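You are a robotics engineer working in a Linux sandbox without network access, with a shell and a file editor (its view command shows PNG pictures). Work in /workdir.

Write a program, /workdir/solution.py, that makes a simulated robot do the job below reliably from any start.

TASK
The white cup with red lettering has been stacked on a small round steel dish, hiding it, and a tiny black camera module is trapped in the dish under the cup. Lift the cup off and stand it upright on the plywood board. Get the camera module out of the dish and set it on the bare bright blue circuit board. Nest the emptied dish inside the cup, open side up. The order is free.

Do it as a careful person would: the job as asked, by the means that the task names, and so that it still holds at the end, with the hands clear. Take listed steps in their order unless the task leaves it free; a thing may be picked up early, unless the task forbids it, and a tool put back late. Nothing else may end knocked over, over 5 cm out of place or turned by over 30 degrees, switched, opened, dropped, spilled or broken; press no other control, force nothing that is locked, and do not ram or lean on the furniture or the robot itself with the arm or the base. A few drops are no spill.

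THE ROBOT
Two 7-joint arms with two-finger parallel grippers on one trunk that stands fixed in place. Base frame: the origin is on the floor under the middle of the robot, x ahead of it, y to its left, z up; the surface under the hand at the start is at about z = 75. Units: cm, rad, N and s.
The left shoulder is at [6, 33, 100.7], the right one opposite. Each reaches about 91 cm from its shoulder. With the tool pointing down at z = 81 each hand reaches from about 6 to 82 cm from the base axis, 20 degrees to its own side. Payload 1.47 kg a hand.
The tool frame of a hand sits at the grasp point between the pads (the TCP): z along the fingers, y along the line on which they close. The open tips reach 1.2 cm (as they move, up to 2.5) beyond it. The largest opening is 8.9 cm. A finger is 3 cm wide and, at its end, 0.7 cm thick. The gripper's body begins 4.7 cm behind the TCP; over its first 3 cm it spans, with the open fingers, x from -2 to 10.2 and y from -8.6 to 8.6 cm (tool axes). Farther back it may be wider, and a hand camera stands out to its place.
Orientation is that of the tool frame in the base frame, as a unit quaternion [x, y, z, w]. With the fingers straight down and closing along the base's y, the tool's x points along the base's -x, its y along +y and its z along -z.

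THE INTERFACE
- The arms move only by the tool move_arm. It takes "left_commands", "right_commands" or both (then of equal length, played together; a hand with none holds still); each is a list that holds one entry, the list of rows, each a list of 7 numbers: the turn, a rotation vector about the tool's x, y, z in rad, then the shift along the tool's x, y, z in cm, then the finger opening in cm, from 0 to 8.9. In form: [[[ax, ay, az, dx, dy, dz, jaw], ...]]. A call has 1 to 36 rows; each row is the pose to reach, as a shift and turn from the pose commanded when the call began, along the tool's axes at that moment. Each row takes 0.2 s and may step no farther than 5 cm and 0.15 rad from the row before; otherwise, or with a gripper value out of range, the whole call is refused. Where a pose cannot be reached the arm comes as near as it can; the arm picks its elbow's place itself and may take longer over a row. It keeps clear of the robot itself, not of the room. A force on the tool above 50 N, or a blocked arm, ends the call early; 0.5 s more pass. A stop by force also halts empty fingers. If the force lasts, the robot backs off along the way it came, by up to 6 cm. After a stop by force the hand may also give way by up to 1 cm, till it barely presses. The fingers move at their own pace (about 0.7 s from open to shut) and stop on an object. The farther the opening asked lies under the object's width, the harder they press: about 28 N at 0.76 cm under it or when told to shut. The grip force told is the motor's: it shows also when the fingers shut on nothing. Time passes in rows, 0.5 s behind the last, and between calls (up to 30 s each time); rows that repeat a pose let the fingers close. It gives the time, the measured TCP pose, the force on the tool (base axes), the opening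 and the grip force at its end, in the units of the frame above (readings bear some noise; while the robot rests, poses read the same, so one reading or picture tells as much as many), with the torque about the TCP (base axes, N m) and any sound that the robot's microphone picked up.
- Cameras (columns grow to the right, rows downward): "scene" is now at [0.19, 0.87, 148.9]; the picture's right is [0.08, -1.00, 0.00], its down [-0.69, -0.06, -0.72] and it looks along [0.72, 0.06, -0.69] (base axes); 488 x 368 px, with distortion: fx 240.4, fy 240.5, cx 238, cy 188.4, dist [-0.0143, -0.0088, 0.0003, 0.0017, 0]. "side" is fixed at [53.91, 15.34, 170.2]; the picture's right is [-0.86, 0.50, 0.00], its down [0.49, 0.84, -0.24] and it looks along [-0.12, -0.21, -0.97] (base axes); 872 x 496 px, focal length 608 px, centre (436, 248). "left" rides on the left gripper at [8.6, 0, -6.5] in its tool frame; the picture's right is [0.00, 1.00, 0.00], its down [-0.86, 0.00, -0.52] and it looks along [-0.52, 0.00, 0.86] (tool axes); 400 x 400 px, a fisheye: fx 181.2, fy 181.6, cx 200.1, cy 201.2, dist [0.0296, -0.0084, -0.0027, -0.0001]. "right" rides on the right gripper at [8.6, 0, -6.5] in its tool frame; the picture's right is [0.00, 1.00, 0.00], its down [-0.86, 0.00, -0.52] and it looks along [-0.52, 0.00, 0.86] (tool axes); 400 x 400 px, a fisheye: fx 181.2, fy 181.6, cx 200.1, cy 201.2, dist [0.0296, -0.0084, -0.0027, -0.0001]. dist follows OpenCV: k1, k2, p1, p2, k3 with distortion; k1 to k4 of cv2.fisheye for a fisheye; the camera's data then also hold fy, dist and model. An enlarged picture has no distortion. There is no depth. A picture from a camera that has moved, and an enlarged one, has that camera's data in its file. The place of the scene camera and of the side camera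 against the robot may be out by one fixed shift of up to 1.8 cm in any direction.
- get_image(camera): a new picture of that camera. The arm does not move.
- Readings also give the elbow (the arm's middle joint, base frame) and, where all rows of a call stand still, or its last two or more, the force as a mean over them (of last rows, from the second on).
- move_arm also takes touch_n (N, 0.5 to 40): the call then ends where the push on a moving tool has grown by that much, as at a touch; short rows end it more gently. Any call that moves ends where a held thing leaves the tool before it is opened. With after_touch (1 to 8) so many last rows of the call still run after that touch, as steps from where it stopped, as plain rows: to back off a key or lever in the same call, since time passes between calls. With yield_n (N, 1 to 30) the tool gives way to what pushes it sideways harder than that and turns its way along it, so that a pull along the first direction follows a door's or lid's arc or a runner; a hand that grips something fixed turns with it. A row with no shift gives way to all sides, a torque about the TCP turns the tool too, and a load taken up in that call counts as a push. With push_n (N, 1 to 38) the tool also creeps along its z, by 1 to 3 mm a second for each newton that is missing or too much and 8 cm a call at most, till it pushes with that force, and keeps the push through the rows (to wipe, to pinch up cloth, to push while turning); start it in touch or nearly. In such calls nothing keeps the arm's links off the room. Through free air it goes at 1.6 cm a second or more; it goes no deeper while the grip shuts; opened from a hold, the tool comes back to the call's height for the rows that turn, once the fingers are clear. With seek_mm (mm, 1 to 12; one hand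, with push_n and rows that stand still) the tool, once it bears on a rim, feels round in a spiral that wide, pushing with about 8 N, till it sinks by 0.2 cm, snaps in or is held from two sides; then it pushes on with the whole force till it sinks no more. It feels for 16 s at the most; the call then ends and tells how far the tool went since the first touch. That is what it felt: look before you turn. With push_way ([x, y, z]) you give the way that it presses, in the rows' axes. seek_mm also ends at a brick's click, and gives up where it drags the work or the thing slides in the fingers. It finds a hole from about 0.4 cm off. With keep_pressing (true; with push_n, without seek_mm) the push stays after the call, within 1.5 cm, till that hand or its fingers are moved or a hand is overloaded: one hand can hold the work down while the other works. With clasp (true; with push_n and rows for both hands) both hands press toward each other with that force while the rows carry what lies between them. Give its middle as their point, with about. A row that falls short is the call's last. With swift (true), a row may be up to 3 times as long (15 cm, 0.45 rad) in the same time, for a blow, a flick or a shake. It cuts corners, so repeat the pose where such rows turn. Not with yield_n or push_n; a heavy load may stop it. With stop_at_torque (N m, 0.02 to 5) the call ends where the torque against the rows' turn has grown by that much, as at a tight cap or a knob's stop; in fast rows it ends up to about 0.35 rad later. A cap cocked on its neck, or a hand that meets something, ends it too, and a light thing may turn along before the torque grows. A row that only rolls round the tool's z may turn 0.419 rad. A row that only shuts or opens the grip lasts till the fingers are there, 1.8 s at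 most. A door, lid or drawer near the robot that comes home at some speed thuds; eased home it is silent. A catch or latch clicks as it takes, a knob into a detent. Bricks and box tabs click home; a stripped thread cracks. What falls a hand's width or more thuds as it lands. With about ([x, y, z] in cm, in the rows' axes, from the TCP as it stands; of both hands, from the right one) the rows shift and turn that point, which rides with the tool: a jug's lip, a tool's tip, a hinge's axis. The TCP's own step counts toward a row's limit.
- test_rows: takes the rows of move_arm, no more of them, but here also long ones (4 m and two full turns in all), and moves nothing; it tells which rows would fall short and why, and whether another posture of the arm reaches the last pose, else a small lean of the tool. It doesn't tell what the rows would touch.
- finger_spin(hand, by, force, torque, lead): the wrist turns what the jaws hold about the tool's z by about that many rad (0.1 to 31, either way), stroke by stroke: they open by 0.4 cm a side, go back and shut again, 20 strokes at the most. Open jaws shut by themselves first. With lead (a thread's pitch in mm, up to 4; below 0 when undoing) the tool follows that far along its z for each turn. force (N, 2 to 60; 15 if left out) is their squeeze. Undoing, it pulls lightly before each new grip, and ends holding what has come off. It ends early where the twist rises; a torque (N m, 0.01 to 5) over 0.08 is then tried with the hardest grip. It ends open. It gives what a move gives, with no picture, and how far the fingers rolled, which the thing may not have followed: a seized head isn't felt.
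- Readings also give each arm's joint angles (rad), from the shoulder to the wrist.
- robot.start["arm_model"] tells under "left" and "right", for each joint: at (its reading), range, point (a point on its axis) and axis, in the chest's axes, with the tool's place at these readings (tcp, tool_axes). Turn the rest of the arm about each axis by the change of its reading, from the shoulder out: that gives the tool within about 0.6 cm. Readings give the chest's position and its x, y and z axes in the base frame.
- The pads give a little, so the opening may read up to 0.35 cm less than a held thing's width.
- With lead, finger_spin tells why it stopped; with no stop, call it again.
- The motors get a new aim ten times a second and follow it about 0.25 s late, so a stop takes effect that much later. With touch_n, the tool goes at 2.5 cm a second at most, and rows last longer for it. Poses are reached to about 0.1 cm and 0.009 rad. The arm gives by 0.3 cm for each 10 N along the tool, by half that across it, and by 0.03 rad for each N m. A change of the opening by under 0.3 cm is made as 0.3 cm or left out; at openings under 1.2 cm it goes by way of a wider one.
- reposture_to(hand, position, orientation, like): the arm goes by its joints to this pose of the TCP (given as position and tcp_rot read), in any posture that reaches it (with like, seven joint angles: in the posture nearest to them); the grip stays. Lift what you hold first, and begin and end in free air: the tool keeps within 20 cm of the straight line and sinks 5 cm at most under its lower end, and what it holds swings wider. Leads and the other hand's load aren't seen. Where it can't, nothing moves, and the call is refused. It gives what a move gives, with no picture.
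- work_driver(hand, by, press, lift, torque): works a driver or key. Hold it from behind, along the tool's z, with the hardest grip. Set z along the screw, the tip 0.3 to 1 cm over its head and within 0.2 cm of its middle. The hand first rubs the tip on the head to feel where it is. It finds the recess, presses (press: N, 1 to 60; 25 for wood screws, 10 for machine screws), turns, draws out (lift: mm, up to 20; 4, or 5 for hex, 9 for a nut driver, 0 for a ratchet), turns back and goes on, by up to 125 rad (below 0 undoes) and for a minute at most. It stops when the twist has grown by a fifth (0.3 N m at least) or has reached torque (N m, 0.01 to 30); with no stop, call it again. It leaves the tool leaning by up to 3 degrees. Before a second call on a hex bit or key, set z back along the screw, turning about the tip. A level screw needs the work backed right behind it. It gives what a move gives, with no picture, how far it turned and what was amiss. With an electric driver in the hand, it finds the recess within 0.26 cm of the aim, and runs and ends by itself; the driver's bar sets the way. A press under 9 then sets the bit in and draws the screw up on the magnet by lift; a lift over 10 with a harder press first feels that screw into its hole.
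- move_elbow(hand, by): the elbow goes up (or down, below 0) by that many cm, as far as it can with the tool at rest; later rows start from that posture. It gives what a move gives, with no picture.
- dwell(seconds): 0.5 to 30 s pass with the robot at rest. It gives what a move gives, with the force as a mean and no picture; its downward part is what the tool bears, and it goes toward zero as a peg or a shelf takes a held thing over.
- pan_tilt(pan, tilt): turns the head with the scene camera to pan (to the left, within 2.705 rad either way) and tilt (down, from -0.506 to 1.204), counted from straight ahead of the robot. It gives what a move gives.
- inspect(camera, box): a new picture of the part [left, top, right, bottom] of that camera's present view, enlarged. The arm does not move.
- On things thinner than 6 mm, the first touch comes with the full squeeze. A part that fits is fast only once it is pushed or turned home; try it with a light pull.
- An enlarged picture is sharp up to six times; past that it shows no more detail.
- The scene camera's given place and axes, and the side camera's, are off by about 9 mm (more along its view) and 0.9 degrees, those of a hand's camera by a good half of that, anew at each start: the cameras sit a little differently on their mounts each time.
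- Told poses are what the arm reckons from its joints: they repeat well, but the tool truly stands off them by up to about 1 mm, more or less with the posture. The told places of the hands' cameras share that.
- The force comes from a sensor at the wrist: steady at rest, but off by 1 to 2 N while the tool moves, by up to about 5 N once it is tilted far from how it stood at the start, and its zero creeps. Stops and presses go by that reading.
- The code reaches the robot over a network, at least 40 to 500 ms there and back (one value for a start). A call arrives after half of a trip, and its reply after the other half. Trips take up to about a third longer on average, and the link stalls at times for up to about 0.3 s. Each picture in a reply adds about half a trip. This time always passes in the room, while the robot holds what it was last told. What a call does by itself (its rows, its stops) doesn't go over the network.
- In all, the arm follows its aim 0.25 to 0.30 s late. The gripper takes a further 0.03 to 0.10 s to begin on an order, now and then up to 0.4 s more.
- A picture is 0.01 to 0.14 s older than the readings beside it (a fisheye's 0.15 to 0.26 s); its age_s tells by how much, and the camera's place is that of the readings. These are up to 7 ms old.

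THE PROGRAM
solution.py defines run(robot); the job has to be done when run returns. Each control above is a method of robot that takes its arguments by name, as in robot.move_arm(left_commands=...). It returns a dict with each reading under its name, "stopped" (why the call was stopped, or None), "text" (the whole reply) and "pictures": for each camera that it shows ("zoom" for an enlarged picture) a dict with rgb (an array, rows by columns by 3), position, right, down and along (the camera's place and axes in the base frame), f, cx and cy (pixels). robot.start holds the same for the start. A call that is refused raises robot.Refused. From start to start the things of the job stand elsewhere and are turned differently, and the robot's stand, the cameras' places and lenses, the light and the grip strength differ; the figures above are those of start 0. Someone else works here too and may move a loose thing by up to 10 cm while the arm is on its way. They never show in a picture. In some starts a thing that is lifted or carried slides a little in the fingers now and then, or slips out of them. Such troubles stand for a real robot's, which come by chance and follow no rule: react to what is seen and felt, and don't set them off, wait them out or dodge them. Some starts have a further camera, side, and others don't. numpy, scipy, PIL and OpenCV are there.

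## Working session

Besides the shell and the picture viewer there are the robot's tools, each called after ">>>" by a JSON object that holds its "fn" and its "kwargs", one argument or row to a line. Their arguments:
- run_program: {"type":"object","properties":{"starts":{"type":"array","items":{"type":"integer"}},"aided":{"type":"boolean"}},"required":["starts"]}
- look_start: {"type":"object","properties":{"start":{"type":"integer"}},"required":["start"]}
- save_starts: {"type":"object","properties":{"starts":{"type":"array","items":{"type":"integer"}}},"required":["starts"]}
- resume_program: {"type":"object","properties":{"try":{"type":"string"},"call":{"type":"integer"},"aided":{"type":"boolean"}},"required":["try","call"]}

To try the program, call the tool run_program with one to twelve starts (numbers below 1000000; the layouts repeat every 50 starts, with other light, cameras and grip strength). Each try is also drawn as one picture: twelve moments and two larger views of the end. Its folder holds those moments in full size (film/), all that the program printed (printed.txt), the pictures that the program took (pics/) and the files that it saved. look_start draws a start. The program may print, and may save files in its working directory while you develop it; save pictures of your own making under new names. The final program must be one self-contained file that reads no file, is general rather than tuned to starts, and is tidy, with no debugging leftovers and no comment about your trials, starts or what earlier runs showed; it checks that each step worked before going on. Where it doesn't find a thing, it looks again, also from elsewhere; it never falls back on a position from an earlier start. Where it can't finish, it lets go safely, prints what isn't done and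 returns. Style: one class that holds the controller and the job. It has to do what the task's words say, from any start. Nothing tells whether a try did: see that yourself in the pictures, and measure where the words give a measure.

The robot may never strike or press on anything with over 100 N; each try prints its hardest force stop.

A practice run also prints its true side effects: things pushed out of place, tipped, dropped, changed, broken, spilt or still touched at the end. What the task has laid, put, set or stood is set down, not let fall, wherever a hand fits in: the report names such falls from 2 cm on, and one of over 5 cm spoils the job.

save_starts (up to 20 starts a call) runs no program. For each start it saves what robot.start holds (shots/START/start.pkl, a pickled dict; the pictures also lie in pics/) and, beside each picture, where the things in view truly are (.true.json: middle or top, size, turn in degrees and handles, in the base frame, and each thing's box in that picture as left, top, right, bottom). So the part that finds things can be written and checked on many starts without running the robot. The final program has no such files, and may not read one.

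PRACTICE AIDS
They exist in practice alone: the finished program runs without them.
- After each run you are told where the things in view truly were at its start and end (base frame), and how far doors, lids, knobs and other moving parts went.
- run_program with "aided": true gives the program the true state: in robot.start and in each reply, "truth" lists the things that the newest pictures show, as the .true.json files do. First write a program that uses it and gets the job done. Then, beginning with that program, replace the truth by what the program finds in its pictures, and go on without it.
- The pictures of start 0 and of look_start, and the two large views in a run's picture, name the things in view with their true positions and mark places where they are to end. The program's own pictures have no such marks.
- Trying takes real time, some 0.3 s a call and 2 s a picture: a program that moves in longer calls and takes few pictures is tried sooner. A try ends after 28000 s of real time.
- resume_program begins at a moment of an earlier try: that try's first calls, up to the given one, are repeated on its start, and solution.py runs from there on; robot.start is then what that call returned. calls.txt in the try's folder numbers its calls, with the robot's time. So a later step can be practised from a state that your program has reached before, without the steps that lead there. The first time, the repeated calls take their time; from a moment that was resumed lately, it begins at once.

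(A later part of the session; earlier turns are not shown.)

>>> {"fn": "run_program", "kwargs": {
  "starts": [809,813,826,720,734,739,801,837,845,1029,1044,1040]
}}

```text
start 809: the program ran to its end; ended at 183 s after 121 calls; force stops 0; side effects: none; picture: runs/023_start809/film.png
truly, at the start (base frame, cm): white tool cup middle [46.8, -12.0, 81.7], turned 90.0 degrees; plywood work board middle [37.2, 20.7, 75.4], turned -99.0 degrees; blue main board middle [49.8, 3.7, 75.1], turned -5.0 degrees; black board brush middle [55.5, 11.5, 75.8], turned 87.0 degrees
truly, at the end (base frame, cm): white tool cup middle [37.8, 20.4, 81.2], turned 121.0 degrees; plywood work board middle [37.2, 20.7, 75.4], turned -99.0 degrees; camera module middle [49.9, 4.1, 75.5], turned 130.0 degrees; blue main board middle [49.7, 3.8, 75.1], turned -5.0 degrees; steel parts dish middle [37.3, 20.0, 77.0], turned 130.0 degrees; steel tweezers middle [34.7, -39.0, 75.4], turned 90.0 degrees; tweezers leg middle [35.3, -40.0, 75.4], turned to -0.0 degrees (shut 0.0, open 5.0); white adaptor box middle [56.5, -55.0, 78.0], turned 86.0 degrees
truly, parts that move: tweezers leg turns from 0 (shut) to 5 (open) degrees: -0 at the start, -0 to -0 on the way, -0 at the end
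Done.

start 813: the program ran to its end; ended at 187 s after 120 calls; force stops 0; side effects: none; picture: runs/023_start813/film.png
truly, at the start (base frame, cm): white tool cup middle [46.8, -12.0, 81.7], turned 90.0 degrees; plywood work board middle [36.1, 13.9, 75.4], turned 75.0 degrees; blue main board middle [56.2, -2.3, 75.1], turned -175.0 degrees; black board brush middle [55.5, 11.5, 75.8], turned 87.0 degrees; tweezers leg middle [35.3, -40.0, 75.4], turned to -0.0 degrees (shut 0.0, open 5.0); steel tweezers middle [34.7, -39.0, 75.4], turned 90.0 degrees; pale phone mid-frame middle [59.0, -28.0, 75.3], turned 95.0 degrees
truly, at the end (base frame, cm): white tool cup middle [36.3, 13.8, 81.2], turned 119.0 degrees; plywood work board middle [36.1, 13.9, 75.4], turned 75.0 degrees; camera module middle [56.2, -2.8, 75.6], turned 121.0 degrees; blue main board middle [56.2, -2.3, 75.1], turned -175.0 degrees; steel parts dish middle [35.7, 13.5, 77.0], turned 121.0 degrees; steel tweezers middle [34.7, -39.0, 75.4], turned 90.0 degrees; tweezers leg middle [35.3, -40.0, 75.4], turned to -0.0 degrees (shut 0.0, open 5.0); white adaptor box middle [56.5, -55.0, 78.0], turned 86.0 degrees
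truly, parts that move: tweezers leg turns from 0 (shut) to 5 (open) degrees: -0 at the start, -0 to -0 on the way, -0 at the end
Done.

start 826: the program ran to its end; ended at 353 s after 206 calls; force stops 0; side effects: none; picture: runs/023_start826/film.png
truly, at the start (base frame, cm): white tool cup middle [46.8, -12.0, 81.7], turned 90.0 degrees; plywood work board middle [35.7, 17.5, 75.4], turned -44.0 degrees; blue main board middle [55.6, -4.1, 75.1], turned -85.0 degrees
truly, at the end (base frame, cm): white tool cup middle [39.5, 13.8, 81.2], turned 110.0 degrees; plywood work board middle [35.7, 17.5, 75.4], turned -44.0 degrees; camera module middle [56.0, -4.1, 75.5], turned 120.0 degrees; blue main board middle [55.6, -4.0, 75.1], turned -85.0 degrees; steel parts dish middle [40.0, 13.6, 77.0], turned -61.0 degrees; steel tweezers middle [34.7, -39.0, 75.4], turned 90.0 degrees; tweezers leg middle [35.3, -40.0, 75.4], turned to -0.0 degrees (shut 0.0, open 5.0); white adaptor box middle [56.5, -55.0, 78.0], turned 86.0 degrees
truly, parts that move: tweezers leg turns from 0 (shut) to 5 (open) degrees: -0 at the start, -0 to -0 on the way, -0 at the end; phone louder key slides from 0 (shut) to 1 (open) mm: -0 at the start, -0 to -0 on the way, -0 at the end
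Trouble: the dish is not in the fingers.
Trouble: the dish lies amiss in the cup, out of the fingers' reach.
Not done: the dish nested in the cup.

start 720: the program ran to its end; ended at 902 s after 564 calls; force stops 0; side effects: camera module tipped; picture: runs/023_start720/film.png
truly, at the start (base frame, cm): white tool cup middle [51.8, -12.0, 81.7], turned 90.0 degrees; plywood work board middle [47.9, 9.5, 75.4], turned -82.0 degrees; blue main board middle [81.3, 3.2, 75.3], turned -92.0 degrees; steel tweezers middle [39.7, -39.0, 75.4], turned 90.0 degrees; tweezers leg middle [40.3, -40.0, 75.4], turned to -0.0 degrees (shut 0.0, open 5.0); black board brush middle [60.5, 11.5, 75.8], turned 87.0 degrees
truly, at the end (base frame, cm): white tool cup middle [47.9, 9.3, 81.2], turned 109.0 degrees; plywood work board middle [47.9, 9.5, 75.4], turned -82.0 degrees; camera module middle [81.7, 3.5, 75.6], turned -31.0 degrees; blue main board middle [81.6, 3.2, 75.3], turned -92.0 degrees; steel parts dish middle [47.6, 9.2, 77.0], turned 111.0 degrees; steel tweezers middle [39.7, -39.0, 75.4], turned 90.0 degrees; tweezers leg middle [40.3, -40.0, 75.4], turned to -0.0 degrees (shut 0.0, open 5.0)
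truly, parts that move: tweezers leg turns from 0 (shut) to 5 (open) degrees: -0 at the start, -0 to -0 on the way, -0 at the end
Trouble: the camera module is not in the fingers.
Trouble: the camera module is not in the fingers.
Not done: the camera module on the blue board.

start 734: the program ran to its end; ended at 232 s after 136 calls; force stops 0; side effects: none; picture: runs/023_start734/film.png
truly, at the start (base frame, cm): white tool cup middle [46.8, -12.0, 81.7], turned 90.0 degrees; plywood work board middle [36.0, 4.4, 75.4], turned -92.0 degrees; blue main board middle [79.2, 2.7, 75.2], turned -99.0 degrees; steel tweezers middle [34.7, -39.0, 75.4], turned 90.0 degrees; tweezers leg middle [35.3, -40.0, 75.4], turned to -0.0 degrees (shut 0.0, open 5.0); black board brush middle [55.5, 11.5, 75.8], turned 87.0 degrees
truly, at the end (base frame, cm): white tool cup middle [35.7, 4.3, 81.2], turned 113.0 degrees; plywood work board middle [36.0, 4.4, 75.4], turned -92.0 degrees; camera module middle [79.6, 2.5, 75.5], turned 157.0 degrees; blue main board middle [79.2, 2.7, 75.1], turned -99.0 degrees; steel parts dish middle [35.4, 4.4, 77.0], turned 93.0 degrees; steel tweezers middle [34.7, -39.0, 75.4], turned 90.0 degrees; tweezers leg middle [35.3, -40.0, 75.4], turned to -0.0 degrees (shut 0.0, open 5.0); white adaptor box middle [56.5, -55.0, 78.0], turned 86.0 degrees
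truly, parts that move: tweezers leg turns from 0 (shut) to 5 (open) degrees: -0 at the start, -0 to -0 on the way, -0 at the end; phone louder key slides from 0 (shut) to 1 (open) mm: -0 at the start, -0 to -0 on the way, -0 at the end
Done.

start 739: the program ran to its end; ended at 290 s after 167 calls; force stops 0; side effects: none; picture: runs/023_start739/film.png
truly, at the start (base frame, cm): white tool cup middle [41.8, -17.0, 81.7], turned 90.0 degrees; plywood work board middle [31.6, 26.2, 75.4], turned 141.0 degrees; blue main board middle [73.1, -5.3, 75.1], turned 165.0 degrees; steel parts dish middle [41.8, -17.0, 75.7], turned 90.0 degrees; black board brush middle [50.5, 6.5, 75.8], turned 87.0 degrees; red screwdriver middle [52.5, 22.5, 75.6], turned 160.0 degrees; solder reel middle [59.0, 2.5, 76.3], turned 90.0 degrees; pale phone mid-frame middle [54.0, -33.0, 75.3], turned 95.0 degrees; tweezers leg middle [30.3, -45.0, 75.4], turned to -0.0 degrees (shut 0.0, open 5.0); steel tweezers middle [29.7, -44.0, 75.4], turned 90.0 degrees; dark phone mid-frame middle [64.0, 19.5, 75.3], turned 82.0 degrees
truly, at the end (base frame, cm): white tool cup middle [31.9, 26.2, 81.2], turned 131.0 degrees; plywood work board middle [31.6, 26.2, 75.4], turned 141.0 degrees; camera module middle [73.0, -5.8, 75.5], turned 157.0 degrees; blue main board middle [73.0, -5.2, 75.1], turned 165.0 degrees; steel parts dish middle [31.3, 26.1, 77.0], turned -123.0 degrees; tweezers leg middle [30.3, -45.0, 75.4], turned to -0.0 degrees (shut 0.0, open 5.0); steel tweezers middle [29.7, -44.0, 75.4], turned 90.0 degrees; red glue box middle [62.5, 41.0, 81.0], turned 95.0 degrees; white adaptor box middle [51.5, -60.0, 78.0], turned 86.0 degrees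; pale phone mid-frame middle [54.0, -33.0, 75.3], turned 95.0 degrees
truly, parts that move: tweezers leg turns from 0 (shut) to 5 (open) degrees: -0 at the start, -0 to -0 on the way, -0 at the end; phone louder key slides from 0 (shut) to 1 (open) mm: -0 at the start, -0 to -0 on the way, -0 at the end; near board screw turns from 0 (shut) to 360 (open) degrees: 0 at the start, 0 to 0 on the way, 0 at the end; far board screw turns from 0 (shut) to 360 (open) degrees: 0 at the start, 0 to 0 on the way, 0 at the end; phone power key slides from 0 (shut) to 1 (open) mm: -0 at the start, -0 to -0 on the way, -0 at the end
Trouble: the dish is not in the fingers.
Trouble: the dish is not in the fingers.
Done.

start 801: the program ran to its end; ended at 218 s after 120 calls; force stops 0; side effects: none; picture: runs/023_start801/film.png
truly, at the start (base frame, cm): white tool cup middle [46.8, -12.0, 81.7], turned 90.0 degrees; plywood work board middle [40.2, 13.4, 75.4], turned -107.0 degrees; blue main board middle [56.1, -3.8, 75.1], turned 115.0 degrees; steel tweezers middle [34.7, -39.0, 75.4], turned 90.0 degrees; tweezers leg middle [35.3, -40.0, 75.4], turned to -0.0 degrees (shut 0.0, open 5.0)
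truly, at the end (base frame, cm): white tool cup middle [40.2, 13.4, 81.2], turned 117.0 degrees; plywood work board middle [40.2, 13.4, 75.4], turned -107.0 degrees; camera module middle [55.7, -4.1, 75.5], turned 120.0 degrees; blue main board middle [56.1, -3.8, 75.1], turned 115.0 degrees; steel parts dish middle [39.8, 13.2, 77.0], turned 119.0 degrees; steel tweezers middle [34.7, -39.0, 75.4], turned 90.0 degrees; tweezers leg middle [35.3, -40.0, 75.4], turned to -0.0 degrees (shut 0.0, open 5.0); white adaptor box middle [56.5, -55.0, 78.0], turned 86.0 degrees
truly, parts that move: tweezers leg turns from 0 (shut) to 5 (open) degrees: -0 at the start, -0 to -0 on the way, -0 at the end
Trouble: the camera module is not in the fingers.
Done.

start 837: the program ran to its end; ended at 201 s after 128 calls; force stops 0; side effects: none; picture: runs/023_start837/film.png
truly, at the start (base frame, cm): white tool cup middle [41.8, -17.0, 81.7], turned 90.0 degrees; plywood work board middle [27.7, 25.2, 75.4], turned 78.0 degrees; blue main board middle [58.9, -4.4, 75.1], turned 93.0 degrees; pale phone mid-frame middle [54.0, -33.0, 75.3], turned 95.0 degrees; tweezers leg middle [30.3, -45.0, 75.4], turned to -0.0 degrees (shut 0.0, open 5.0); steel tweezers middle [29.7, -44.0, 75.4], turned 90.0 degrees; black board brush middle [50.5, 6.5, 75.8], turned 87.0 degrees; solder reel middle [59.0, 2.5, 76.3], turned 90.0 degrees; red screwdriver middle [52.5, 22.5, 75.6], turned 160.0 degrees
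truly, at the end (base frame, cm): white tool cup middle [27.6, 25.2, 81.2], turned 141.0 degrees; plywood work board middle [27.7, 25.2, 75.4], turned 78.0 degrees; blue main board middle [58.8, -4.4, 75.1], turned 93.0 degrees; steel parts dish middle [27.2, 24.8, 77.0], turned 136.0 degrees; tweezers leg middle [30.3, -45.0, 75.4], turned to -0.0 degrees (shut 0.0, open 5.0); steel tweezers middle [29.7, -44.0, 75.4], turned 90.0 degrees; red glue box middle [62.5, 41.0, 81.0], turned 95.0 degrees; white adaptor box middle [51.5, -60.0, 78.0], turned 86.0 degrees; pale phone mid-frame middle [54.0, -33.0, 75.3], turned 95.0 degrees
truly, parts that move: tweezers leg turns from 0 (shut) to 5 (open) degrees: -0 at the start, -0 to -0 on the way, -0 at the end; phone louder key slides from 0 (shut) to 1 (open) mm: -0 at the start, -0 to -0 on the way, -0 at the end; phone quieter key slides from 0 (shut) to 1 (open) mm: -0 at the start, -0 to -0 on the way, -0 at the end
Done.

start 845: the program ran to its end; ended at 222 s after 142 calls; force stops 0; side effects: none; picture: runs/023_start845/film.png
truly, at the start (base frame, cm): white tool cup middle [51.8, -17.0, 81.7], turned 90.0 degrees; plywood work board middle [44.6, 12.2, 75.4], turned -107.0 degrees; blue main board middle [68.1, -15.2, 75.1], turned 116.0 degrees
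truly, at the end (base frame, cm): white tool cup middle [44.5, 12.4, 81.2], turned 121.0 degrees; plywood work board middle [44.5, 12.2, 75.4], turned -107.0 degrees; blue main board middle [68.0, -15.1, 75.1], turned 116.0 degrees; steel parts dish middle [43.9, 12.6, 77.0], turned 73.0 degrees; steel tweezers middle [39.7, -44.0, 75.4], turned 90.0 degrees; tweezers leg middle [40.3, -45.0, 75.4], turned to -0.0 degrees (shut 0.0, open 5.0)
truly, parts that move: tweezers leg turns from 0 (shut) to 5 (open) degrees: -0 at the start, -0 to -0 on the way, -0 at the end; near board screw turns from 0 (shut) to 360 (open) degrees: 0 at the start, 0 to 0 on the way, 0 at the end; red main switch turns from -12 (shut) to 12 (open) degrees: 12 at the start, 12 to 12 on the way, 12 at the end
Trouble: the dish is not in the fingers.
Done.

start 1029: the program ran to its end; ended at 232 s after 128 calls; force stops 0; side effects: none; picture: runs/023_start1029/film.png
truly, at the start (base frame, cm): white tool cup middle [51.8, -12.0, 81.7], turned 90.0 degrees; plywood work board middle [44.6, 23.4, 75.4], turned 89.0 degrees; blue main board middle [67.9, -9.2, 75.1], turned 18.0 degrees; tweezers leg middle [40.3, -40.0, 75.4], turned to -0.0 degrees (shut 0.0, open 5.0); steel tweezers middle [39.7, -39.0, 75.4], turned 90.0 degrees; pale phone mid-frame middle [64.0, -28.0, 75.3], turned 95.0 degrees; black board brush middle [60.5, 11.5, 75.8], turned 87.0 degrees
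truly, at the end (base frame, cm): white tool cup middle [44.3, 23.2, 81.2], turned 120.0 degrees; plywood work board middle [44.6, 23.4, 75.4], turned 89.0 degrees; blue main board middle [67.9, -9.1, 75.1], turned 18.0 degrees; steel parts dish middle [44.0, 23.1, 77.0], turned 122.0 degrees; steel tweezers middle [39.7, -39.0, 75.4], turned 90.0 degrees; tweezers leg middle [40.3, -40.0, 75.4], turned to -0.0 degrees (shut 0.0, open 5.0)
truly, parts that move: tweezers leg turns from 0 (shut) to 5 (open) degrees: -0 at the start, -0 to -0 on the way, -0 at the end; red main switch turns from -12 (shut) to 12 (open) degrees: 12 at the start, 12 to 12 on the way, 12 at the end
Done.

start 1044: the program ran to its end; ended at 338 s after 171 calls; force stops 0; side effects: none; picture: runs/023_start1044/film.png
truly, at the start (base frame, cm): white tool cup middle [51.8, -12.0, 81.7], turned 90.0 degrees; plywood work board middle [41.6, 18.0, 75.4], turned -81.0 degrees; blue main board middle [69.8, -1.4, 75.1], turned -77.0 degrees; black board brush middle [60.5, 11.5, 75.8], turned 87.0 degrees
truly, at the end (base frame, cm): white tool cup middle [41.7, 18.0, 81.2], turned 121.0 degrees; plywood work board middle [41.6, 18.0, 75.4], turned -81.0 degrees; blue main board middle [69.8, -1.4, 75.1], turned -77.0 degrees; steel parts dish middle [41.1, 18.0, 77.0], turned -177.0 degrees; steel tweezers middle [39.7, -39.0, 75.4], turned 90.0 degrees; tweezers leg middle [40.3, -40.0, 75.4], turned to -0.0 degrees (shut 0.0, open 5.0)
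truly, parts that move: tweezers leg turns from 0 (shut) to 5 (open) degrees: -0 at the start, -0 to -0 on the way, -0 at the end
Trouble: the dish is not in the fingers.
Trouble: the dish is not in the fingers.
Done.

start 1040: the program ran to its end; ended at 208 s after 125 calls; force stops 0; side effects: none; picture: runs/023_start1040/film.png
truly, at the start (base frame, cm): white tool cup middle [46.8, -7.0, 81.7], turned 90.0 degrees; plywood work board middle [36.2, 37.1, 75.4], turned -1.0 degrees; blue main board middle [58.7, -7.2, 75.1], turned -172.0 degrees; tweezers leg middle [35.3, -35.0, 75.4], turned to -0.0 degrees (shut 0.0, open 5.0); steel tweezers middle [34.7, -34.0, 75.4], turned 90.0 degrees; pale phone mid-frame middle [59.0, -23.0, 75.3], turned 95.0 degrees
truly, at the end (base frame, cm): white tool cup middle [36.4, 36.8, 81.2], turned 143.0 degrees; plywood work board middle [36.2, 37.1, 75.4], turned -1.0 degrees; camera module middle [58.8, -7.8, 75.6], turned 115.0 degrees; blue main board middle [58.7, -7.2, 75.1], turned -172.0 degrees; steel parts dish middle [36.2, 36.7, 77.0], turned 142.0 degrees; steel tweezers middle [34.7, -34.0, 75.4], turned 90.0 degrees; tweezers leg middle [35.3, -35.0, 75.4], turned to -0.0 degrees (shut 0.0, open 5.0); white adaptor box middle [56.5, -50.0, 78.0], turned 86.0 degrees
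truly, parts that move: tweezers leg turns from 0 (shut) to 5 (open) degrees: -0 at the start, -0 to -0 on the way, -0 at the end; red main switch turns from -12 (shut) to 12 (open) degrees: 12 at the start, 12 to 12 on the way, 12 at the end
Done.
```

```bash
cd /workdir; ls runs | tail -30; wc -l dev/main.py; cat dev/dbg.py
```

```text
020_start813
020_start826
021_start708
021_start809
021_start813
021_start826
022_start102
022_start710
022_start720
022_start734
022_start739
022_start741
022_start747
022_start822
022_start824
022_start830
022_start833
022_start838
023_start1029
023_start1040
023_start1044
023_start720
023_start734
023_start739
023_start801
023_start809
023_start813
023_start826
023_start837
023_start845
1017 dev/main.py


import pickle, time, traceback, sys
np.set_printoptions(precision=2, suppress=True, linewidth=200)
import builtins
LOG = open('log.txt', 'w')
def print(*a):
    builtins.print(*a, file=LOG, flush=True)
    if str(a[0])[:4] in ('Done', 'Not ', 'Trou', 'Stop', 'Trac', 'Whil', 'NOTE'): builtins.print(*a)
class Dev(Job):
    drops = ()
    def send(s, rows, **o):
        if s.load:
            s.load['calls'] = s.load.get('calls', 0) + 1
            if s.drops and s.drops[0] == (s.load['name'], s.load['calls']):
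                s.drops = s.drops[1:]; k = max(1, len(rows) // 2); wide = s.opening() + 1.0
                rr = [[float(v) for v in r] + [0 if i < k else wide] for i, r in enumerate(rows[:k + 3])]
                print('NOTE drop', s.load['name'], s.where())
                s.call('move_arm', **{s.hand + '_commands': [rr]})
                s.call('move_arm', **{s.hand + '_commands': [[[0, 0, 0, 0, 0, -2.5, wide]] * 2]})
                rows, o = [np.zeros(6)] * 2, {}
        return super().send(rows, **o)
    def __init__(s, robot):
        s.truth = {}; s.log = []; s.n = 0
        super().__init__(robot); s.note(robot.start)
    def note(s, r):
        for x in r.get('truth') or []:
            o = s.truth.get(x['name'])
            if o and np.linalg.norm(np.subtract(o['centre'], x['centre'])) > 0.6: print('      truth', x['name'], o['centre'], '->', x['centre'], x.get('tilt'), x.get('yaw'))
            s.truth[x['name']] = x
    def where(s):
        return '/'.join(f.name for f in traceback.extract_stack()[:-2] if f.filename.endswith('solution.py') and f.name not in ('run', 'attempt', 'send', 'move', 'call', 'where'))
    def call(s, control, **a):
        r = super().call(control, **a); s.note(r); s.n += 1; h = s.hand
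        if control in ('move_arm', 'reposture_to'):
            q = r[h + '_joint angles']; st = r['stopped'] or ''
            print(f"{s.n} t={r['time_s']} {s.where()} {h[0]} {r[h+'_position']} q={q[0]:.1f},{q[2]:.1f},{q[6]:.1f} e={r[h+'_elbow'][1]:.0f} F={r[h+'_ft_force']} op={r[h+'_opening']} {'TOUCH' if 'as much as was asked' in st else st[:90]}")
        return r
    def view(s, picture):
        v = super().view(picture)
        if picture is not s.robot.start['pictures'].get(s.hand):
            s.log.append(dict(tag=s.where(), n=s.n, hand=s.hand, pic=picture, pose=(s.state[s.hand + '_position'], s.state[s.hand + '_tcp_rot']), opening=s.opening(), truth=dict(s.truth), things={k: x.copy() for k, x in s.things.items()}))
        return v
    def spot(s, name, *a):
        r = super().spot(name, *a); print(f'   SPOT {s.where()} {name} {r[0]:.2f} {r[1]} #{len(s.log)-1}'); return r
    def fit_circle(s, *a):
        r = super().fit_circle(*a); print(f'   CIRCLE {s.where()} {r[0]:.2f} {r[1]} #{len(s.log)-1}'); return r
    def calibrate(s, views):
        super().calibrate(views); print('   MOUNT', s.mount[s.hand])
    def map_heights(s):
        t = time.process_time(); super().map_heights(); s.maps = getattr(s, 'maps', []) + [np.uint8(s.heights)]; print('   MAP %.1f s' % (time.process_time() - t))
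def make(robot): return Dev(robot)
def job(s): s.run()
def run(robot):
    s = make(robot)
    try: job(s)
    except Exception: print(traceback.format_exc())
    pickle.dump(dict(nominal=s.nominal, mount=s.mount, white=s.white, log=s.log, maps=getattr(s, 'maps', [])), open('log.pkl', 'wb'))
```

```bash
cd /workdir; sed -n 1,520p dev/main.py
```

```text
"""Stand the cup on the plywood, set the camera module on the blue board and nest the dish in the cup.

Everything is found with the two hand cameras. Lengths are in cm and angles in rad. A thing's pose is
[x, y, height of its top, direction]. A hand's attitude is a yaw (its camera sits opposite that heading)
and a lean (the level direction in which its fingers point, times the angle from the vertical).
"""

import cv2
import numpy as np
from scipy import ndimage
from scipy.optimize import least_squares
from scipy.spatial.transform import Rotation

TABLE = 75.0
WORK_AREA = np.array([55.0, 5.0]), np.array([42.0, 50.0])
TRAVEL_Z = TABLE + 20.0
CARRY_Z = TABLE + 2.3
ATTEMPTS = 8

CUP, DISH, MODULE, PLYWOOD, BOARD = "cup", "dish", "camera module", "plywood", "blue board"
HEIGHT = {CUP: 10.5, DISH: 1.4, MODULE: 0.8, PLYWOOD: 0.9, BOARD: 0.3}
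RADIUS = {CUP: 4.82, DISH: 3.26}
SIZE = {MODULE: (1.2, 1.2), PLYWOOD: (26.6, 10.8), BOARD: (8.4, 4.4)}
MODULE_SIDE, LANE = (0.7, 1.2), (2.2, 5.0)
# Ways to roll the module by the face it shows: quarter turns from its direction, tilt to take it, tilt to set it down.
ROLLS = {"lens": [], "side": [(0, 0.95, 0.0), (2, 0.0, 0.95)], "back": [(k, 1.05, -0.45) for k in range(4)]}
FLOOR = 0.4
DISH_FLOOR_RADIUS, DISH_BASE_RADIUS = 2.55, 2.8

SIDE = {"left": 1, "right": -1}
UPRIGHT = np.zeros(2)
WRIST = 0.75 * np.pi
TIP, WIDE_TIP = 2.5, 1.9
PAD = 1.5
EMPTY = 0.25
# The undersides of the gripper in its tool frame: x from, x to, half width, z.
GRIPPER = np.array([(x, y, z)
                    for x0, x1, half, z in ((-PAD, PAD, 1.9, TIP), (-2, 2, 3.5, -0.5), (-2.5, 2.5, 7, -3),
                                            (0, 11, 3.5, -4), (-4, 4, 7, -7), (-5, 5, 5, -13), (-6, 6, 6, -20),
                                            (-12, 12, 8, -25))
                    for x in np.linspace(x0, x1, 5) for y in np.linspace(-half, half, 7)])
# Where each hand's camera surveys from: x, y to its own side, height over the table, wrist angle.
SURVEY = ((36, 20, 36, 1.05), (52, 6, 32, 2.1), (70, 10, 30, 3.3), (50, 26, 27, 4.55))


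class Job:
    def __init__(self, robot):
        self.robot = robot
        self.state = dict(robot.start)
        self.hand = "left"
        self.jaw = {hand: 0.0 for hand in SIDE}
        self.load = None
        self.things = {}
        self.dish_upturned, self.module_face = False, "lens"
        self.surveyed, self.looks, self.heights = [], [], None
        self.mishaps = []
        self.area = self.grid(*WORK_AREA, 0.3)
        self.mount = {hand: np.zeros(6) for hand in SIDE}
        self.white = {hand: np.ones(3) for hand in SIDE}
        self.nominal, self.shoulder = {}, {}
        for hand in SIDE:
            picture, model = robot.start["pictures"][hand], robot.start["arm_model"][hand]
            position, rotation = self.pose(hand)
            self.nominal[hand] = (rotation.inv().apply(picture["position"] - position),
                                  rotation.inv().apply([picture["right"], picture["down"], picture["along"]]))
            joints = np.array(model["point"])
            axis, tool = np.array(model["tool_axes"])[:, 2], model["tcp"] - joints[5]
            self.shoulder[hand] = joints[1] + robot.start["chest position"]
            self.arm_length = np.linalg.norm(joints[3] - joints[1]) + np.linalg.norm(joints[5] - joints[3])
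            self.tool_length, self.wrist_offset = abs(tool @ axis), np.linalg.norm(np.cross(tool, axis))

    # Geometry

    @staticmethod
    def heading(angle):
        return np.stack([np.cos(angle), np.sin(angle)], -1)

    @staticmethod
    def distance(a, b):
        return np.linalg.norm(np.asarray(a)[..., :2] - np.asarray(b)[..., :2], axis=-1)

    @staticmethod
    def ramp(value, low, high):
        return np.clip((value - low) / (high - low), 0, 1)

    @staticmethod
    def grid(centre, half, cell):
        steps = [np.arange(-round(h / cell), round(h / cell) + 1) * cell for h in np.broadcast_to(half, 2)]
        return np.stack(np.meshgrid(*steps, indexing="ij"), -1) + centre[:2]

    @staticmethod
    def orientation(yaw, lean=UPRIGHT):
        return (Rotation.from_rotvec([lean[1], -lean[0], 0]) * Rotation.from_rotvec([0, 0, yaw])
                * Rotation.from_quat([0, 1, 0, 0]))

    @staticmethod
    def round_brush(size):
        return cv2.getStructuringElement(cv2.MORPH_ELLIPSE, (size, size))

    def inset(self, pose, size, xy):
        """How far points lie inside a rectangle."""
        offsets = xy[..., :2] - pose[:2]
        return np.minimum(size[0] / 2 - np.abs(offsets @ self.heading(pose[3])),
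                          size[1] / 2 - np.abs(offsets @ self.heading(pose[3] + np.pi / 2)))

    # The arms

    def call(self, control, **arguments):
        reply = getattr(self.robot, control)(**arguments)
        self.state.update(reply)
        return reply

    def pose(self, hand=None):
        hand = hand or self.hand
        return np.array(self.state[hand + "_position"], float), Rotation.from_quat(self.state[hand + "_tcp_rot"])

    def opening(self):
        return self.state[self.hand + "_opening"]

    def bearing(self, point):
        return np.arctan2(*(point[:2] - self.shoulder[self.hand][:2])[::-1])

    def yaw_at(self, point, wrist=WRIST):
        """The yaw at a point for a wrist angle from 0 to 2 pi, which is about the last joint's range."""
        return self.bearing(point) + SIDE[self.hand] * wrist

    def attitude(self):
        position, rotation = self.pose()
        axis = rotation.apply([0, 0, 1])
        sideways = max(np.hypot(*axis[:2]), 1e-9)
        lean = axis[:2] / sideways * np.arctan2(sideways, -axis[2])
        across = (Rotation.from_rotvec([-lean[1], lean[0], 0]) * rotation).apply([0, 1, 0])
        yaw = np.arctan2(-across[0], across[1])
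        expected = self.yaw_at(position, np.pi + self.state[self.hand + "_joint angles"][6])
        return yaw + 2 * np.pi * round((expected - yaw) / (2 * np.pi)), lean

    def slack(self, position, lean=UPRIGHT, hand=None):
        """How far a tool position lies within the arm's reach, neither stretched nor folded."""
        shoulder = self.shoulder[hand or self.hand]
        axis = self.orientation(0, lean).apply([0, 0, 1])
        flange = position - self.tool_length * axis - shoulder
        along = flange @ axis
        across = np.linalg.norm(flange - along * axis) - self.wrist_offset
        return min(self.arm_length - 2.2 - np.hypot(along, across), np.hypot(*flange[:2]) - 23 - 10 * np.hypot(*lean))

    def send(self, rows, **options):
        rows = [[float(value) for value in row] + [self.jaw[self.hand]] for row in rows]
        stopped = self.call("move_arm", **{self.hand + "_commands": [rows]}, **options)["stopped"]
        if self.load and self.opening() < EMPTY:
            raise RuntimeError(f"the {self.load['name']} is not in the fingers")
        if stopped and not options:
            raise RuntimeError(stopped)
        return bool(stopped)

    def move(self, position, yaw=None, lean=None, step=4.0, **options):
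        """Move in a straight line and settle; with touch_n, tells whether something was touched."""
        yaw = self.attitude()[0] if yaw is None else yaw
        lean = self.attitude()[1] if lean is None else lean
        for _ in range(12):
            start, rotation = self.pose()
            yaw0, lean0 = self.attitude()
            turn = abs(yaw - yaw0) + np.linalg.norm(lean - lean0)
            count = int(max(1, np.ceil(np.linalg.norm(position - start) / step), np.ceil(turn / 0.12)))
            rows = []
            for t in np.arange(1, min(count, 24 if turn > 2.8 else 34) + 1) / count:
                goal = self.orientation(yaw0 + t * (yaw - yaw0), lean0 + t * (lean - lean0))
                rows.append([*(rotation.inv() * goal).as_rotvec(), *rotation.inv().apply(t * (position - start))])
            last = len(rows) == count
            touched = self.send(rows + rows[-1:] * 2 * last, **options)
            if touched or last:
                return touched
        raise RuntimeError("the arm does not follow")

    def settle(self, position, yaw, lean=UPRIGHT, step=4.0):
        """Move exactly to a pose in free air."""
        for _ in range(2):
            if np.linalg.norm(self.pose()[0] - position) > 0.12 or abs(self.attitude()[0] - yaw) > 0.02 \
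                    or np.linalg.norm(self.attitude()[1] - lean) > 0.012:
                self.move(position, yaw, lean, step)
        if np.linalg.norm(self.pose()[0] - position) > 0.5:
            raise RuntimeError("the arm falls short")

    def rise(self, z=TRAVEL_Z):
        position = self.pose()[0]
        if position[2] < z - 0.3:
            self.move(np.r_[position[:2], z], step=1.5 if self.load else 4.0)

    def raise_elbow(self):
        """Bring the elbow back over the line from shoulder to hand, where the first joint has room."""
        joints = list(self.state[self.hand + "_joint angles"])
        if abs(joints[2]) > 0.55:
            position, rotation = self.pose()
            wrist = SIDE[self.hand] * (self.attitude()[0] - self.bearing(position))
            joints[0], joints[2], joints[4], joints[6] = -SIDE[self.hand] * self.bearing(position), 0, 0, wrist - np.pi
            try:
                self.call("reposture_to", hand=self.hand, position=position.tolist(),
                          orientation=rotation.as_quat().tolist(), like=[float(angle) for angle in joints])
            except self.robot.Refused:
                print("The elbow stays where it is.")

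    def travel(self, position, yaw, lean=UPRIGHT):
        """Go to a pose over the top of everything on the table."""
        step = 2.0 if self.load else 4.0
        above = np.r_[position[:2], max(position[2], TRAVEL_Z)]
        while self.slack(above, lean) < -1 and self.distance(above, self.shoulder[self.hand]) > 40:
            above[:2] -= 0.5 * self.heading(self.bearing(above))
        if self.distance(self.pose()[0], position) > 0.5 or abs(self.attitude()[0] - yaw) > 0.05:
            self.rise()
            self.move(above, yaw, lean, step)
            if not self.load:
                self.raise_elbow()
        self.settle(position, yaw, lean, step)

    def lower(self, position, beyond, touch, step=0.12):
        """Feel down to a position and a little beyond; gives how far above it something was touched, or None."""
        yaw, lean = self.attitude()
        if self.pose()[0][2] > position[2] + 1.2:
            self.move(position + [0, 0, 0.8], yaw, lean, 0.5, touch_n=max(touch, 2))
        for _ in range(4):
            before = self.pose()[0][2]
            if not self.move(position - [0, 0, beyond], yaw, lean, step, touch_n=touch):
                return None
            z = self.pose()[0][2]
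            if z < position[2] + 0.35 or before - z < 0.15:
                break
        return z - position[2]

    def set_jaw(self, opening):
        self.jaw[self.hand] = float(opening)
        self.send([np.zeros(6)] * 2)

    def park(self):
        position = np.array([34.0, SIDE[self.hand] * 42, TABLE + 37])
        if self.distance(self.pose()[0], position) > 2:
            self.travel(position, self.yaw_at(position))

    def take(self, hand):
        if hand != self.hand:
            self.park()
            self.hand = hand

    def take_hand_for(self, *names):
        """Work with the hand that reaches these things best, keeping the present one if it does well."""
        def margin(hand):
            worst = min(self.slack(np.r_[self.things[name][:2], TRAVEL_Z], hand=hand) for name in names)
            return min(worst, 4) + 0.5 * (hand == self.hand)
        self.take(max(SIDE, key=margin))

    # The cameras

    def view(self, picture):
        position, rotation = self.pose()
        rgb = picture["rgb"].astype(np.float32)
        brightness = rgb.max(-1)
        return dict(picture, rgb=rgb, level=np.percentile(brightness[brightness > min(20, brightness.mean())], 60),
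                    hand=self.hand, tcp=position, rotation=rotation, opening=self.opening())

    def look(self):
        view = self.view(self.call("get_image", camera=self.hand)["pictures"][self.hand])
        self.looks = self.looks[-7:] + [view]
        return view

    def zoom(self, pose, radius):
        """An enlarged view of a circle around a thing."""
        whole = self.view(self.robot.start["pictures"][self.hand])
        ring = np.c_[pose[:2] + radius * self.heading(np.arange(16) * np.pi / 8), np.full(16, pose[2])]
        pixels = np.stack(self.project(whole, ring)[:2], -1)
        half = np.clip(np.ptp(pixels, axis=0).max() / 2, 34, 120)
        middle = np.clip((pixels.min(0) + pixels.max(0)) / 2, half, np.array(whole["rgb"].shape[1::-1]) - half)
        box = [int(edge) for edge in (*(middle - half), *(middle + half))]
        return self.view(self.call("inspect", camera=self.hand, box=box)["pictures"]["zoom"])

    def hover(self, point):
        """Bring the camera straight above a point, or as near to that as the arm reaches."""
        for wrist, tilt in ((WRIST, 0), (np.pi, 0), (1.0, 0), (np.pi, 0.25), (np.pi, 0.5)):
            yaw = self.yaw_at(point, wrist)
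            lean = -tilt * self.heading(yaw)
            position = np.r_[point[:2] - self.orientation(yaw, lean).apply(self.nominal[self.hand][0])[:2], TRAVEL_Z]
            if self.slack(position, lean) >= 0:
                break
        else:
            position[:2] = self.shoulder[self.hand][:2] + self.heading(self.bearing(point)) * 80
            while self.slack(position, lean) < 0:
                position[:2] -= self.heading(self.bearing(point))
        if np.linalg.norm(self.pose()[0] - position) > 1.5 or abs(self.attitude()[0] - yaw) > 0.1:
            self.travel(position, yaw, lean)

    def camera(self, view, mount=None):
        """Place and axes (rows: right, down, along) of the camera that took a view."""
        mount = self.mount[view["hand"]] if mount is None else mount
        place, axes = self.nominal[view["hand"]]
        return (view["tcp"] + view["rotation"].apply(place + mount[:3]),
                (view["rotation"] * Rotation.from_rotvec(mount[3:])).apply(axes))

    def project(self, view, points):
        """Column, row and angle off the camera's axis of points in a view."""
        place, axes = self.camera(view)
        x, y, z = np.moveaxis((points - place) @ axes.T, -1, 0)
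        radius = np.hypot(x, y) + 1e-9
        angle = np.arctan2(radius, z)
        if view.get("model") == "fisheye":
            scale = angle * np.polyval([*view["dist"][::-1], 1], angle ** 2) / radius
        else:
            scale = 1 / np.maximum(z, 1e-3)
        return view["f"] * scale * x + view["cx"], view.get("fy", view["f"]) * scale * y + view["cy"], angle

    def hidden(self, view, points):
        """Which points the gripper hides from its own camera."""
        to_tool = view["rotation"].as_matrix()
        place = (self.camera(view)[0] - view["tcp"]) @ to_tool
        ray = (points - view["tcp"]) @ to_tool - place
        reach = (PAD - place[0]) / np.minimum(ray[..., 0], -1e-6)
        y, z = np.abs(place[1] + reach * ray[..., 1]), place[2] + reach * ray[..., 2]
        return (z < TIP + 0.3) & (y < view["opening"] / 2 + 1.2 + 1.4 * np.maximum(0, 1 - z))

    def colours(self, view, xy, z, blur=0.7):
        """Balanced logarithmic colours of points on a level plane, and which of them are in sight."""
        points = np.dstack([xy, np.full(xy.shape[:2], z)])
        u, v, angle = self.project(view, points)
        height, width = view["rgb"].shape[:2]
        seen = (u > 1) & (v > 1) & (u < width - 2) & (v < height - 2) & (angle < 1.1) & ~self.hidden(view, points)
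        rgb = cv2.remap(view["rgb"], u.astype(np.float32), v.astype(np.float32), cv2.INTER_LINEAR)
        rgb = cv2.GaussianBlur(rgb, (0, 0), blur) / self.white[view["hand"]] / view["level"]
        return np.log(rgb + 0.03).astype(np.float32), seen

    def balance(self, views):
        """Take the camera's colour cast from the white body of the gripper."""
        strip = np.concatenate([view["rgb"][-40:, 160:240].reshape(-1, 3) for view in views])
        body = strip[(strip.max(1) > 0.6 * np.percentile(strip.max(1), 95)) & (strip.max(1) < 250)]
        if len(body) > 200:
            self.white[self.hand] = np.median(body / body.mean(1, keepdims=True), 0)

    def match_table(self, views, window):
        """Pairs of sight lines, in their cameras' axes, that meet the same spot of the table's pattern."""
        cell = 0.15
        xy = self.grid(WORK_AREA[0], (32, 42), cell)
        plans, matches = [], []
        for view in views:
            colours, seen = self.colours(view, xy, TABLE, 1.0)
            place = self.camera(view)[0]
            seen &= self.distance(xy, place) < 1.1 * (place[2] - TABLE)
            grey = colours.mean(-1)
            grey = np.clip(128 + 180 * (grey - cv2.GaussianBlur(grey, (0, 0), 8)), 0, 255).astype(np.uint8)
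            plans.append((view, grey, cv2.erode(seen.astype(np.uint8), np.ones((21, 21)))))
        for i, (view_a, a, seen_a) in enumerate(plans):
            for view_b, b, seen_b in plans[:i]:
                corners = cv2.goodFeaturesToTrack(a, 150, 0.02, 12, mask=seen_a & seen_b, blockSize=9)
                if corners is None:
                    continue
                options = {"winSize": (window, window), "maxLevel": 1}
                there = cv2.calcOpticalFlowPyrLK(a, b, corners, None, **options)[0]
                back, found, error = cv2.calcOpticalFlowPyrLK(b, a, there, None, **options)
                good = (np.linalg.norm(back - corners, axis=-1) < 0.5) & (found > 0) & (error < 20)
                pair = []
                for view, pixels in ((view_a, corners[good]), (view_b, there[good])):
                    place, axes = self.camera(view)
                    points = np.c_[xy[0, 0] + cell * pixels[:, ::-1], np.full(len(pixels), TABLE)]
                    pair.append((view, (points - place) @ axes.T))
                matches.append(pair)
        return matches

    def calibrate(self, views):
        """Find how the camera really sits on the hand, so that its views of the table agree."""
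        def misfit(mount, matches):
            gaps = [mount / [15, 15, 15, 0.3, 0.3, 0.3]]
            for pair in matches:
                hits = []
                for view, rays in pair:
                    place, axes = self.camera(view, mount)
                    rays = rays @ axes
                    hits.append(place[:2] + rays[:, :2] * (TABLE - place[2]) / rays[:, 2:])
                gaps.append((hits[0] - hits[1]).ravel())
            return np.concatenate(gaps)

        self.mount[self.hand] = np.zeros(6)
        for window in (41, 21):
            matches = self.match_table(views, window)
            for scale in (0.3, 0.04):
                fit = least_squares(misfit, self.mount[self.hand], args=(matches,), loss="cauchy", f_scale=scale,
                                    x_scale=[1, 1, 1, 0.02, 0.02, 0.02])
                self.mount[self.hand] = fit.x
        if len(fit.fun) < 150 or np.median(np.abs(fit.fun)) > 0.15:
            raise RuntimeError(f"the views of the {self.hand} camera do not agree")

    # What the things look like

    def grey(self, colours):
        return self.ramp(np.ptp(colours, axis=-1), 0.26, 0.12)

    def black(self, colours):
        return self.ramp(colours.max(-1), -0.1, -0.35) * self.ramp(np.ptp(colours, axis=-1), 0.22, 0.1)

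    def colourless(self, colours):
        colours = cv2.medianBlur(colours, 5)
        return self.ramp(np.ptp(colours, axis=-1), 0.13, 0.07) * self.ramp(colours.max(-1), 0.05, -0.15)

    def blue(self, colours):
        red, green, blue = np.moveaxis(colours, -1, 0)
        return self.ramp(green - red, 0.3, 0.6) * self.ramp(np.abs(blue - green - 0.33), 0.3, 0.15)

    def cool(self, colours):
        return self.ramp(colours[..., 0] - colours[..., 1:].min(-1), 0.2, 0.08)

    def wood(self, colours):
        red, green, blue = np.moveaxis(colours, -1, 0)
        match = np.exp(-((red - green - 0.41) / 0.13) ** 2 - ((green - blue - 0.31) / 0.11) ** 2)
        return (2 * match - 1) * (1 - self.grey(colours))

    @staticmethod
    def paleness(colours):
        return colours.min(-1) - 1.5 * np.ptp(colours, axis=-1)

    def evidence(self, views, xy, z, measure):
        """A colour measure on a level plane, averaged over views with most weight on the steepest."""
        total, count = 0, 0.01
        for view in views:
            colours, seen = self.colours(view, xy, z)
            place = self.camera(view)[0]
            weight = seen / (1 + (self.distance(xy, place) / (place[2] - z)) ** 2) ** 3
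            total, count = total + weight * measure(colours), count + weight
        return (total / count).astype(np.float32)

    def fit_rectangle(self, evidence, xy, z, size, border, known=None):
        """Score and pose of the rectangle with the most evidence inside it and the least around it.

        A known pose is kept unless another one fits clearly better.
        """
        def kernel(pose, points):
            inset = self.inset(pose, size, points)
            inner = self.ramp(inset, -cell / 2, cell / 2)
            outer = self.ramp(inset + border, -cell / 2, cell / 2) - inner
            return np.float32(inner / inner.sum() - outer / outer.sum())

        cell = xy[1, 0, 0] - xy[0, 0, 0]
        offsets = self.grid(np.zeros(2), np.hypot(*size) / 2 + 1.5 * border, cell)
        fits = [] if known is None else [(np.sum(evidence * kernel(known, xy)) + 0.13, known)]
        for angle in np.radians(np.arange(0, 90 if size[0] == size[1] else 180, 3)):
            score = cv2.filter2D(np.float32(evidence), -1, kernel(np.r_[0, 0, 0, angle], offsets), borderType=cv2.BORDER_CONSTANT)
            best = np.unravel_index(score.argmax(), score.shape)
            fits.append((score[best], np.r_[xy[best], z, angle]))
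        return max(fits, key=lambda fit: fit[0])

    def ring_votes(self, view, xy, z, radius):
        """For each middle, the share of a circle's edge that is grey inside and less pale outside."""
        def shifted(plan, offset):
            return cv2.warpAffine(np.float32(plan), np.c_[np.eye(2), offset[::-1] / cell], plan.shape[::-1],
                                  flags=cv2.INTER_LINEAR | cv2.WARP_INVERSE_MAP)

        cell = xy[1, 0, 0] - xy[0, 0, 0]
        colours, seen = self.colours(view, xy, z)
        pale, grey, gap = self.paleness(colours), self.grey(colours), max(cell, 0.2)
        votes, count = 0, 0
        for way in self.heading(np.arange(36) * np.pi / 18):
            inside, outside = way * (radius - gap), way * (radius + gap)
            visible = shifted(seen, inside) * shifted(seen, outside)
            edge = self.ramp(shifted(pale, inside) - shifted(pale, outside), 0.1, 0.4)
            votes, count = votes + visible * edge * shifted(grey, inside), count + visible
        return votes / np.maximum(count, 24)

    def fit_circle(self, view, pose, radius):
        """Refine a pale circle seen from above: the share of its edge found, and its pose at the height its size implies."""
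        def misfit(circle, points):
            return self.distance(points, circle) - circle[2]

        ways = self.heading(np.arange(90) * np.pi / 45)
        circle = np.r_[pose[:2], radius]
        for spread in (0.5, 0.25):
            radii = circle[2] + np.linspace(-spread, spread, 41)
            colours, seen = self.colours(view, circle[:2] + ways[:, None] * radii[:, None], pose[2], 0.8)
            fall = -np.gradient(self.paleness(colours), axis=1) * self.grey(np.roll(colours, round(2.5 / spread), 1))
            points = circle[:2] + ways * radii[(fall * seen)[:, 2:-2].argmax(1) + 2, None]
            fit = least_squares(misfit, circle, args=(points,), loss="cauchy", f_scale=0.05)
            circle = fit.x
        place = self.camera(view)[0]
        return np.mean(np.abs(fit.fun) < 0.1), np.r_[place + (np.r_[circle[:2], pose[2]] - place) * radius / circle[2], 0]

    def spot_circle(self, views, xy, radius, heights):
        fits = []
        for z in heights:
            votes = np.sort([self.ring_votes(view, xy, z, radius) for view in views], 0)[-3:].mean(0)
            best = np.unravel_index(votes.argmax(), votes.shape)
            fits.append((votes[best], np.r_[xy[best], z, 0]))
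        return max(fits, key=lambda fit: fit[0])

    def spot_board(self, views, xy, known):
        """The board is blue with grey parts; its direction points to the less blue end."""
        z, cell = TABLE + HEIGHT[BOARD], xy[1, 0, 0] - xy[0, 0, 0]
        blue = self.evidence(views, xy, z, self.blue)
        near = ndimage.distance_transform_edt(cv2.GaussianBlur(blue, (0, 0), 0.3 / cell) < 0.4) * cell < 3
        evidence = (blue + near * self.evidence(views, xy, z, self.cool)) / 2
        score, pose = self.fit_rectangle(evidence, xy, z, SIZE[BOARD], 0.8, known)
        lengthwise = (xy - pose[:2]) @ self.heading(pose[3])
        if pose is not known and np.sum(blue * lengthwise * (self.inset(pose, SIZE[BOARD], xy) > 0)) > 0:
            pose[3] += np.pi
        return score, pose

    def new_blocks(self, views, xy, z):
        """Evidence of small blocks: black ones in the dish, elsewhere colourless ones that were not there at the start."""
        cell, board, from_dish = xy[1, 0, 0] - xy[0, 0, 0], self.things[BOARD], self.distance(xy, self.things[DISH])
        evidence = self.evidence(views, xy, z, self.colourless) * (from_dish > RADIUS[DISH] + 0.1)
        evidence[(self.inset(board, SIZE[BOARD], xy) > 0.2) & (self.inset(self.lane(board), LANE, xy) < 0)] = 0
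        evidence = np.where(from_dish < 2.4, self.evidence(views, xy, z, self.black), evidence)
        old = self.evidence(self.surveyed, xy, TABLE + 0.3, lambda c: self.grey(1.3 * c) * (c.max(-1) < 0.4))
        old[from_dish < 7] = 0
        blocks = np.zeros_like(evidence)
        for width in (0.6, 0.33):
            opened = cv2.morphologyEx(evidence, cv2.MORPH_OPEN, self.round_brush(round(width / cell) | 1))
            labels = ndimage.label(opened > 0.35)[0]
            for label, box in enumerate(ndimage.find_objects(labels), 1):
                blob = labels == label
                if max(blob[box].shape) * cell < 2.2 and np.percentile(old[blob], 80) < 0.8:
                    blocks[blob] = opened[blob]
        return blocks

    def spot_module(self, views, xy):
        """Also notes which face the module shows; when it lies on its side, its direction is that of its lens."""
        z = TABLE + FLOOR + 0.5
        evidence = self.new_blocks(views, xy, z)
        (score, pose), (side_score, side) = (self.fit_rectangle(evidence, xy, z, size, 0.3)
                                             for size in (SIZE[MODULE], MODULE_SIDE))
```

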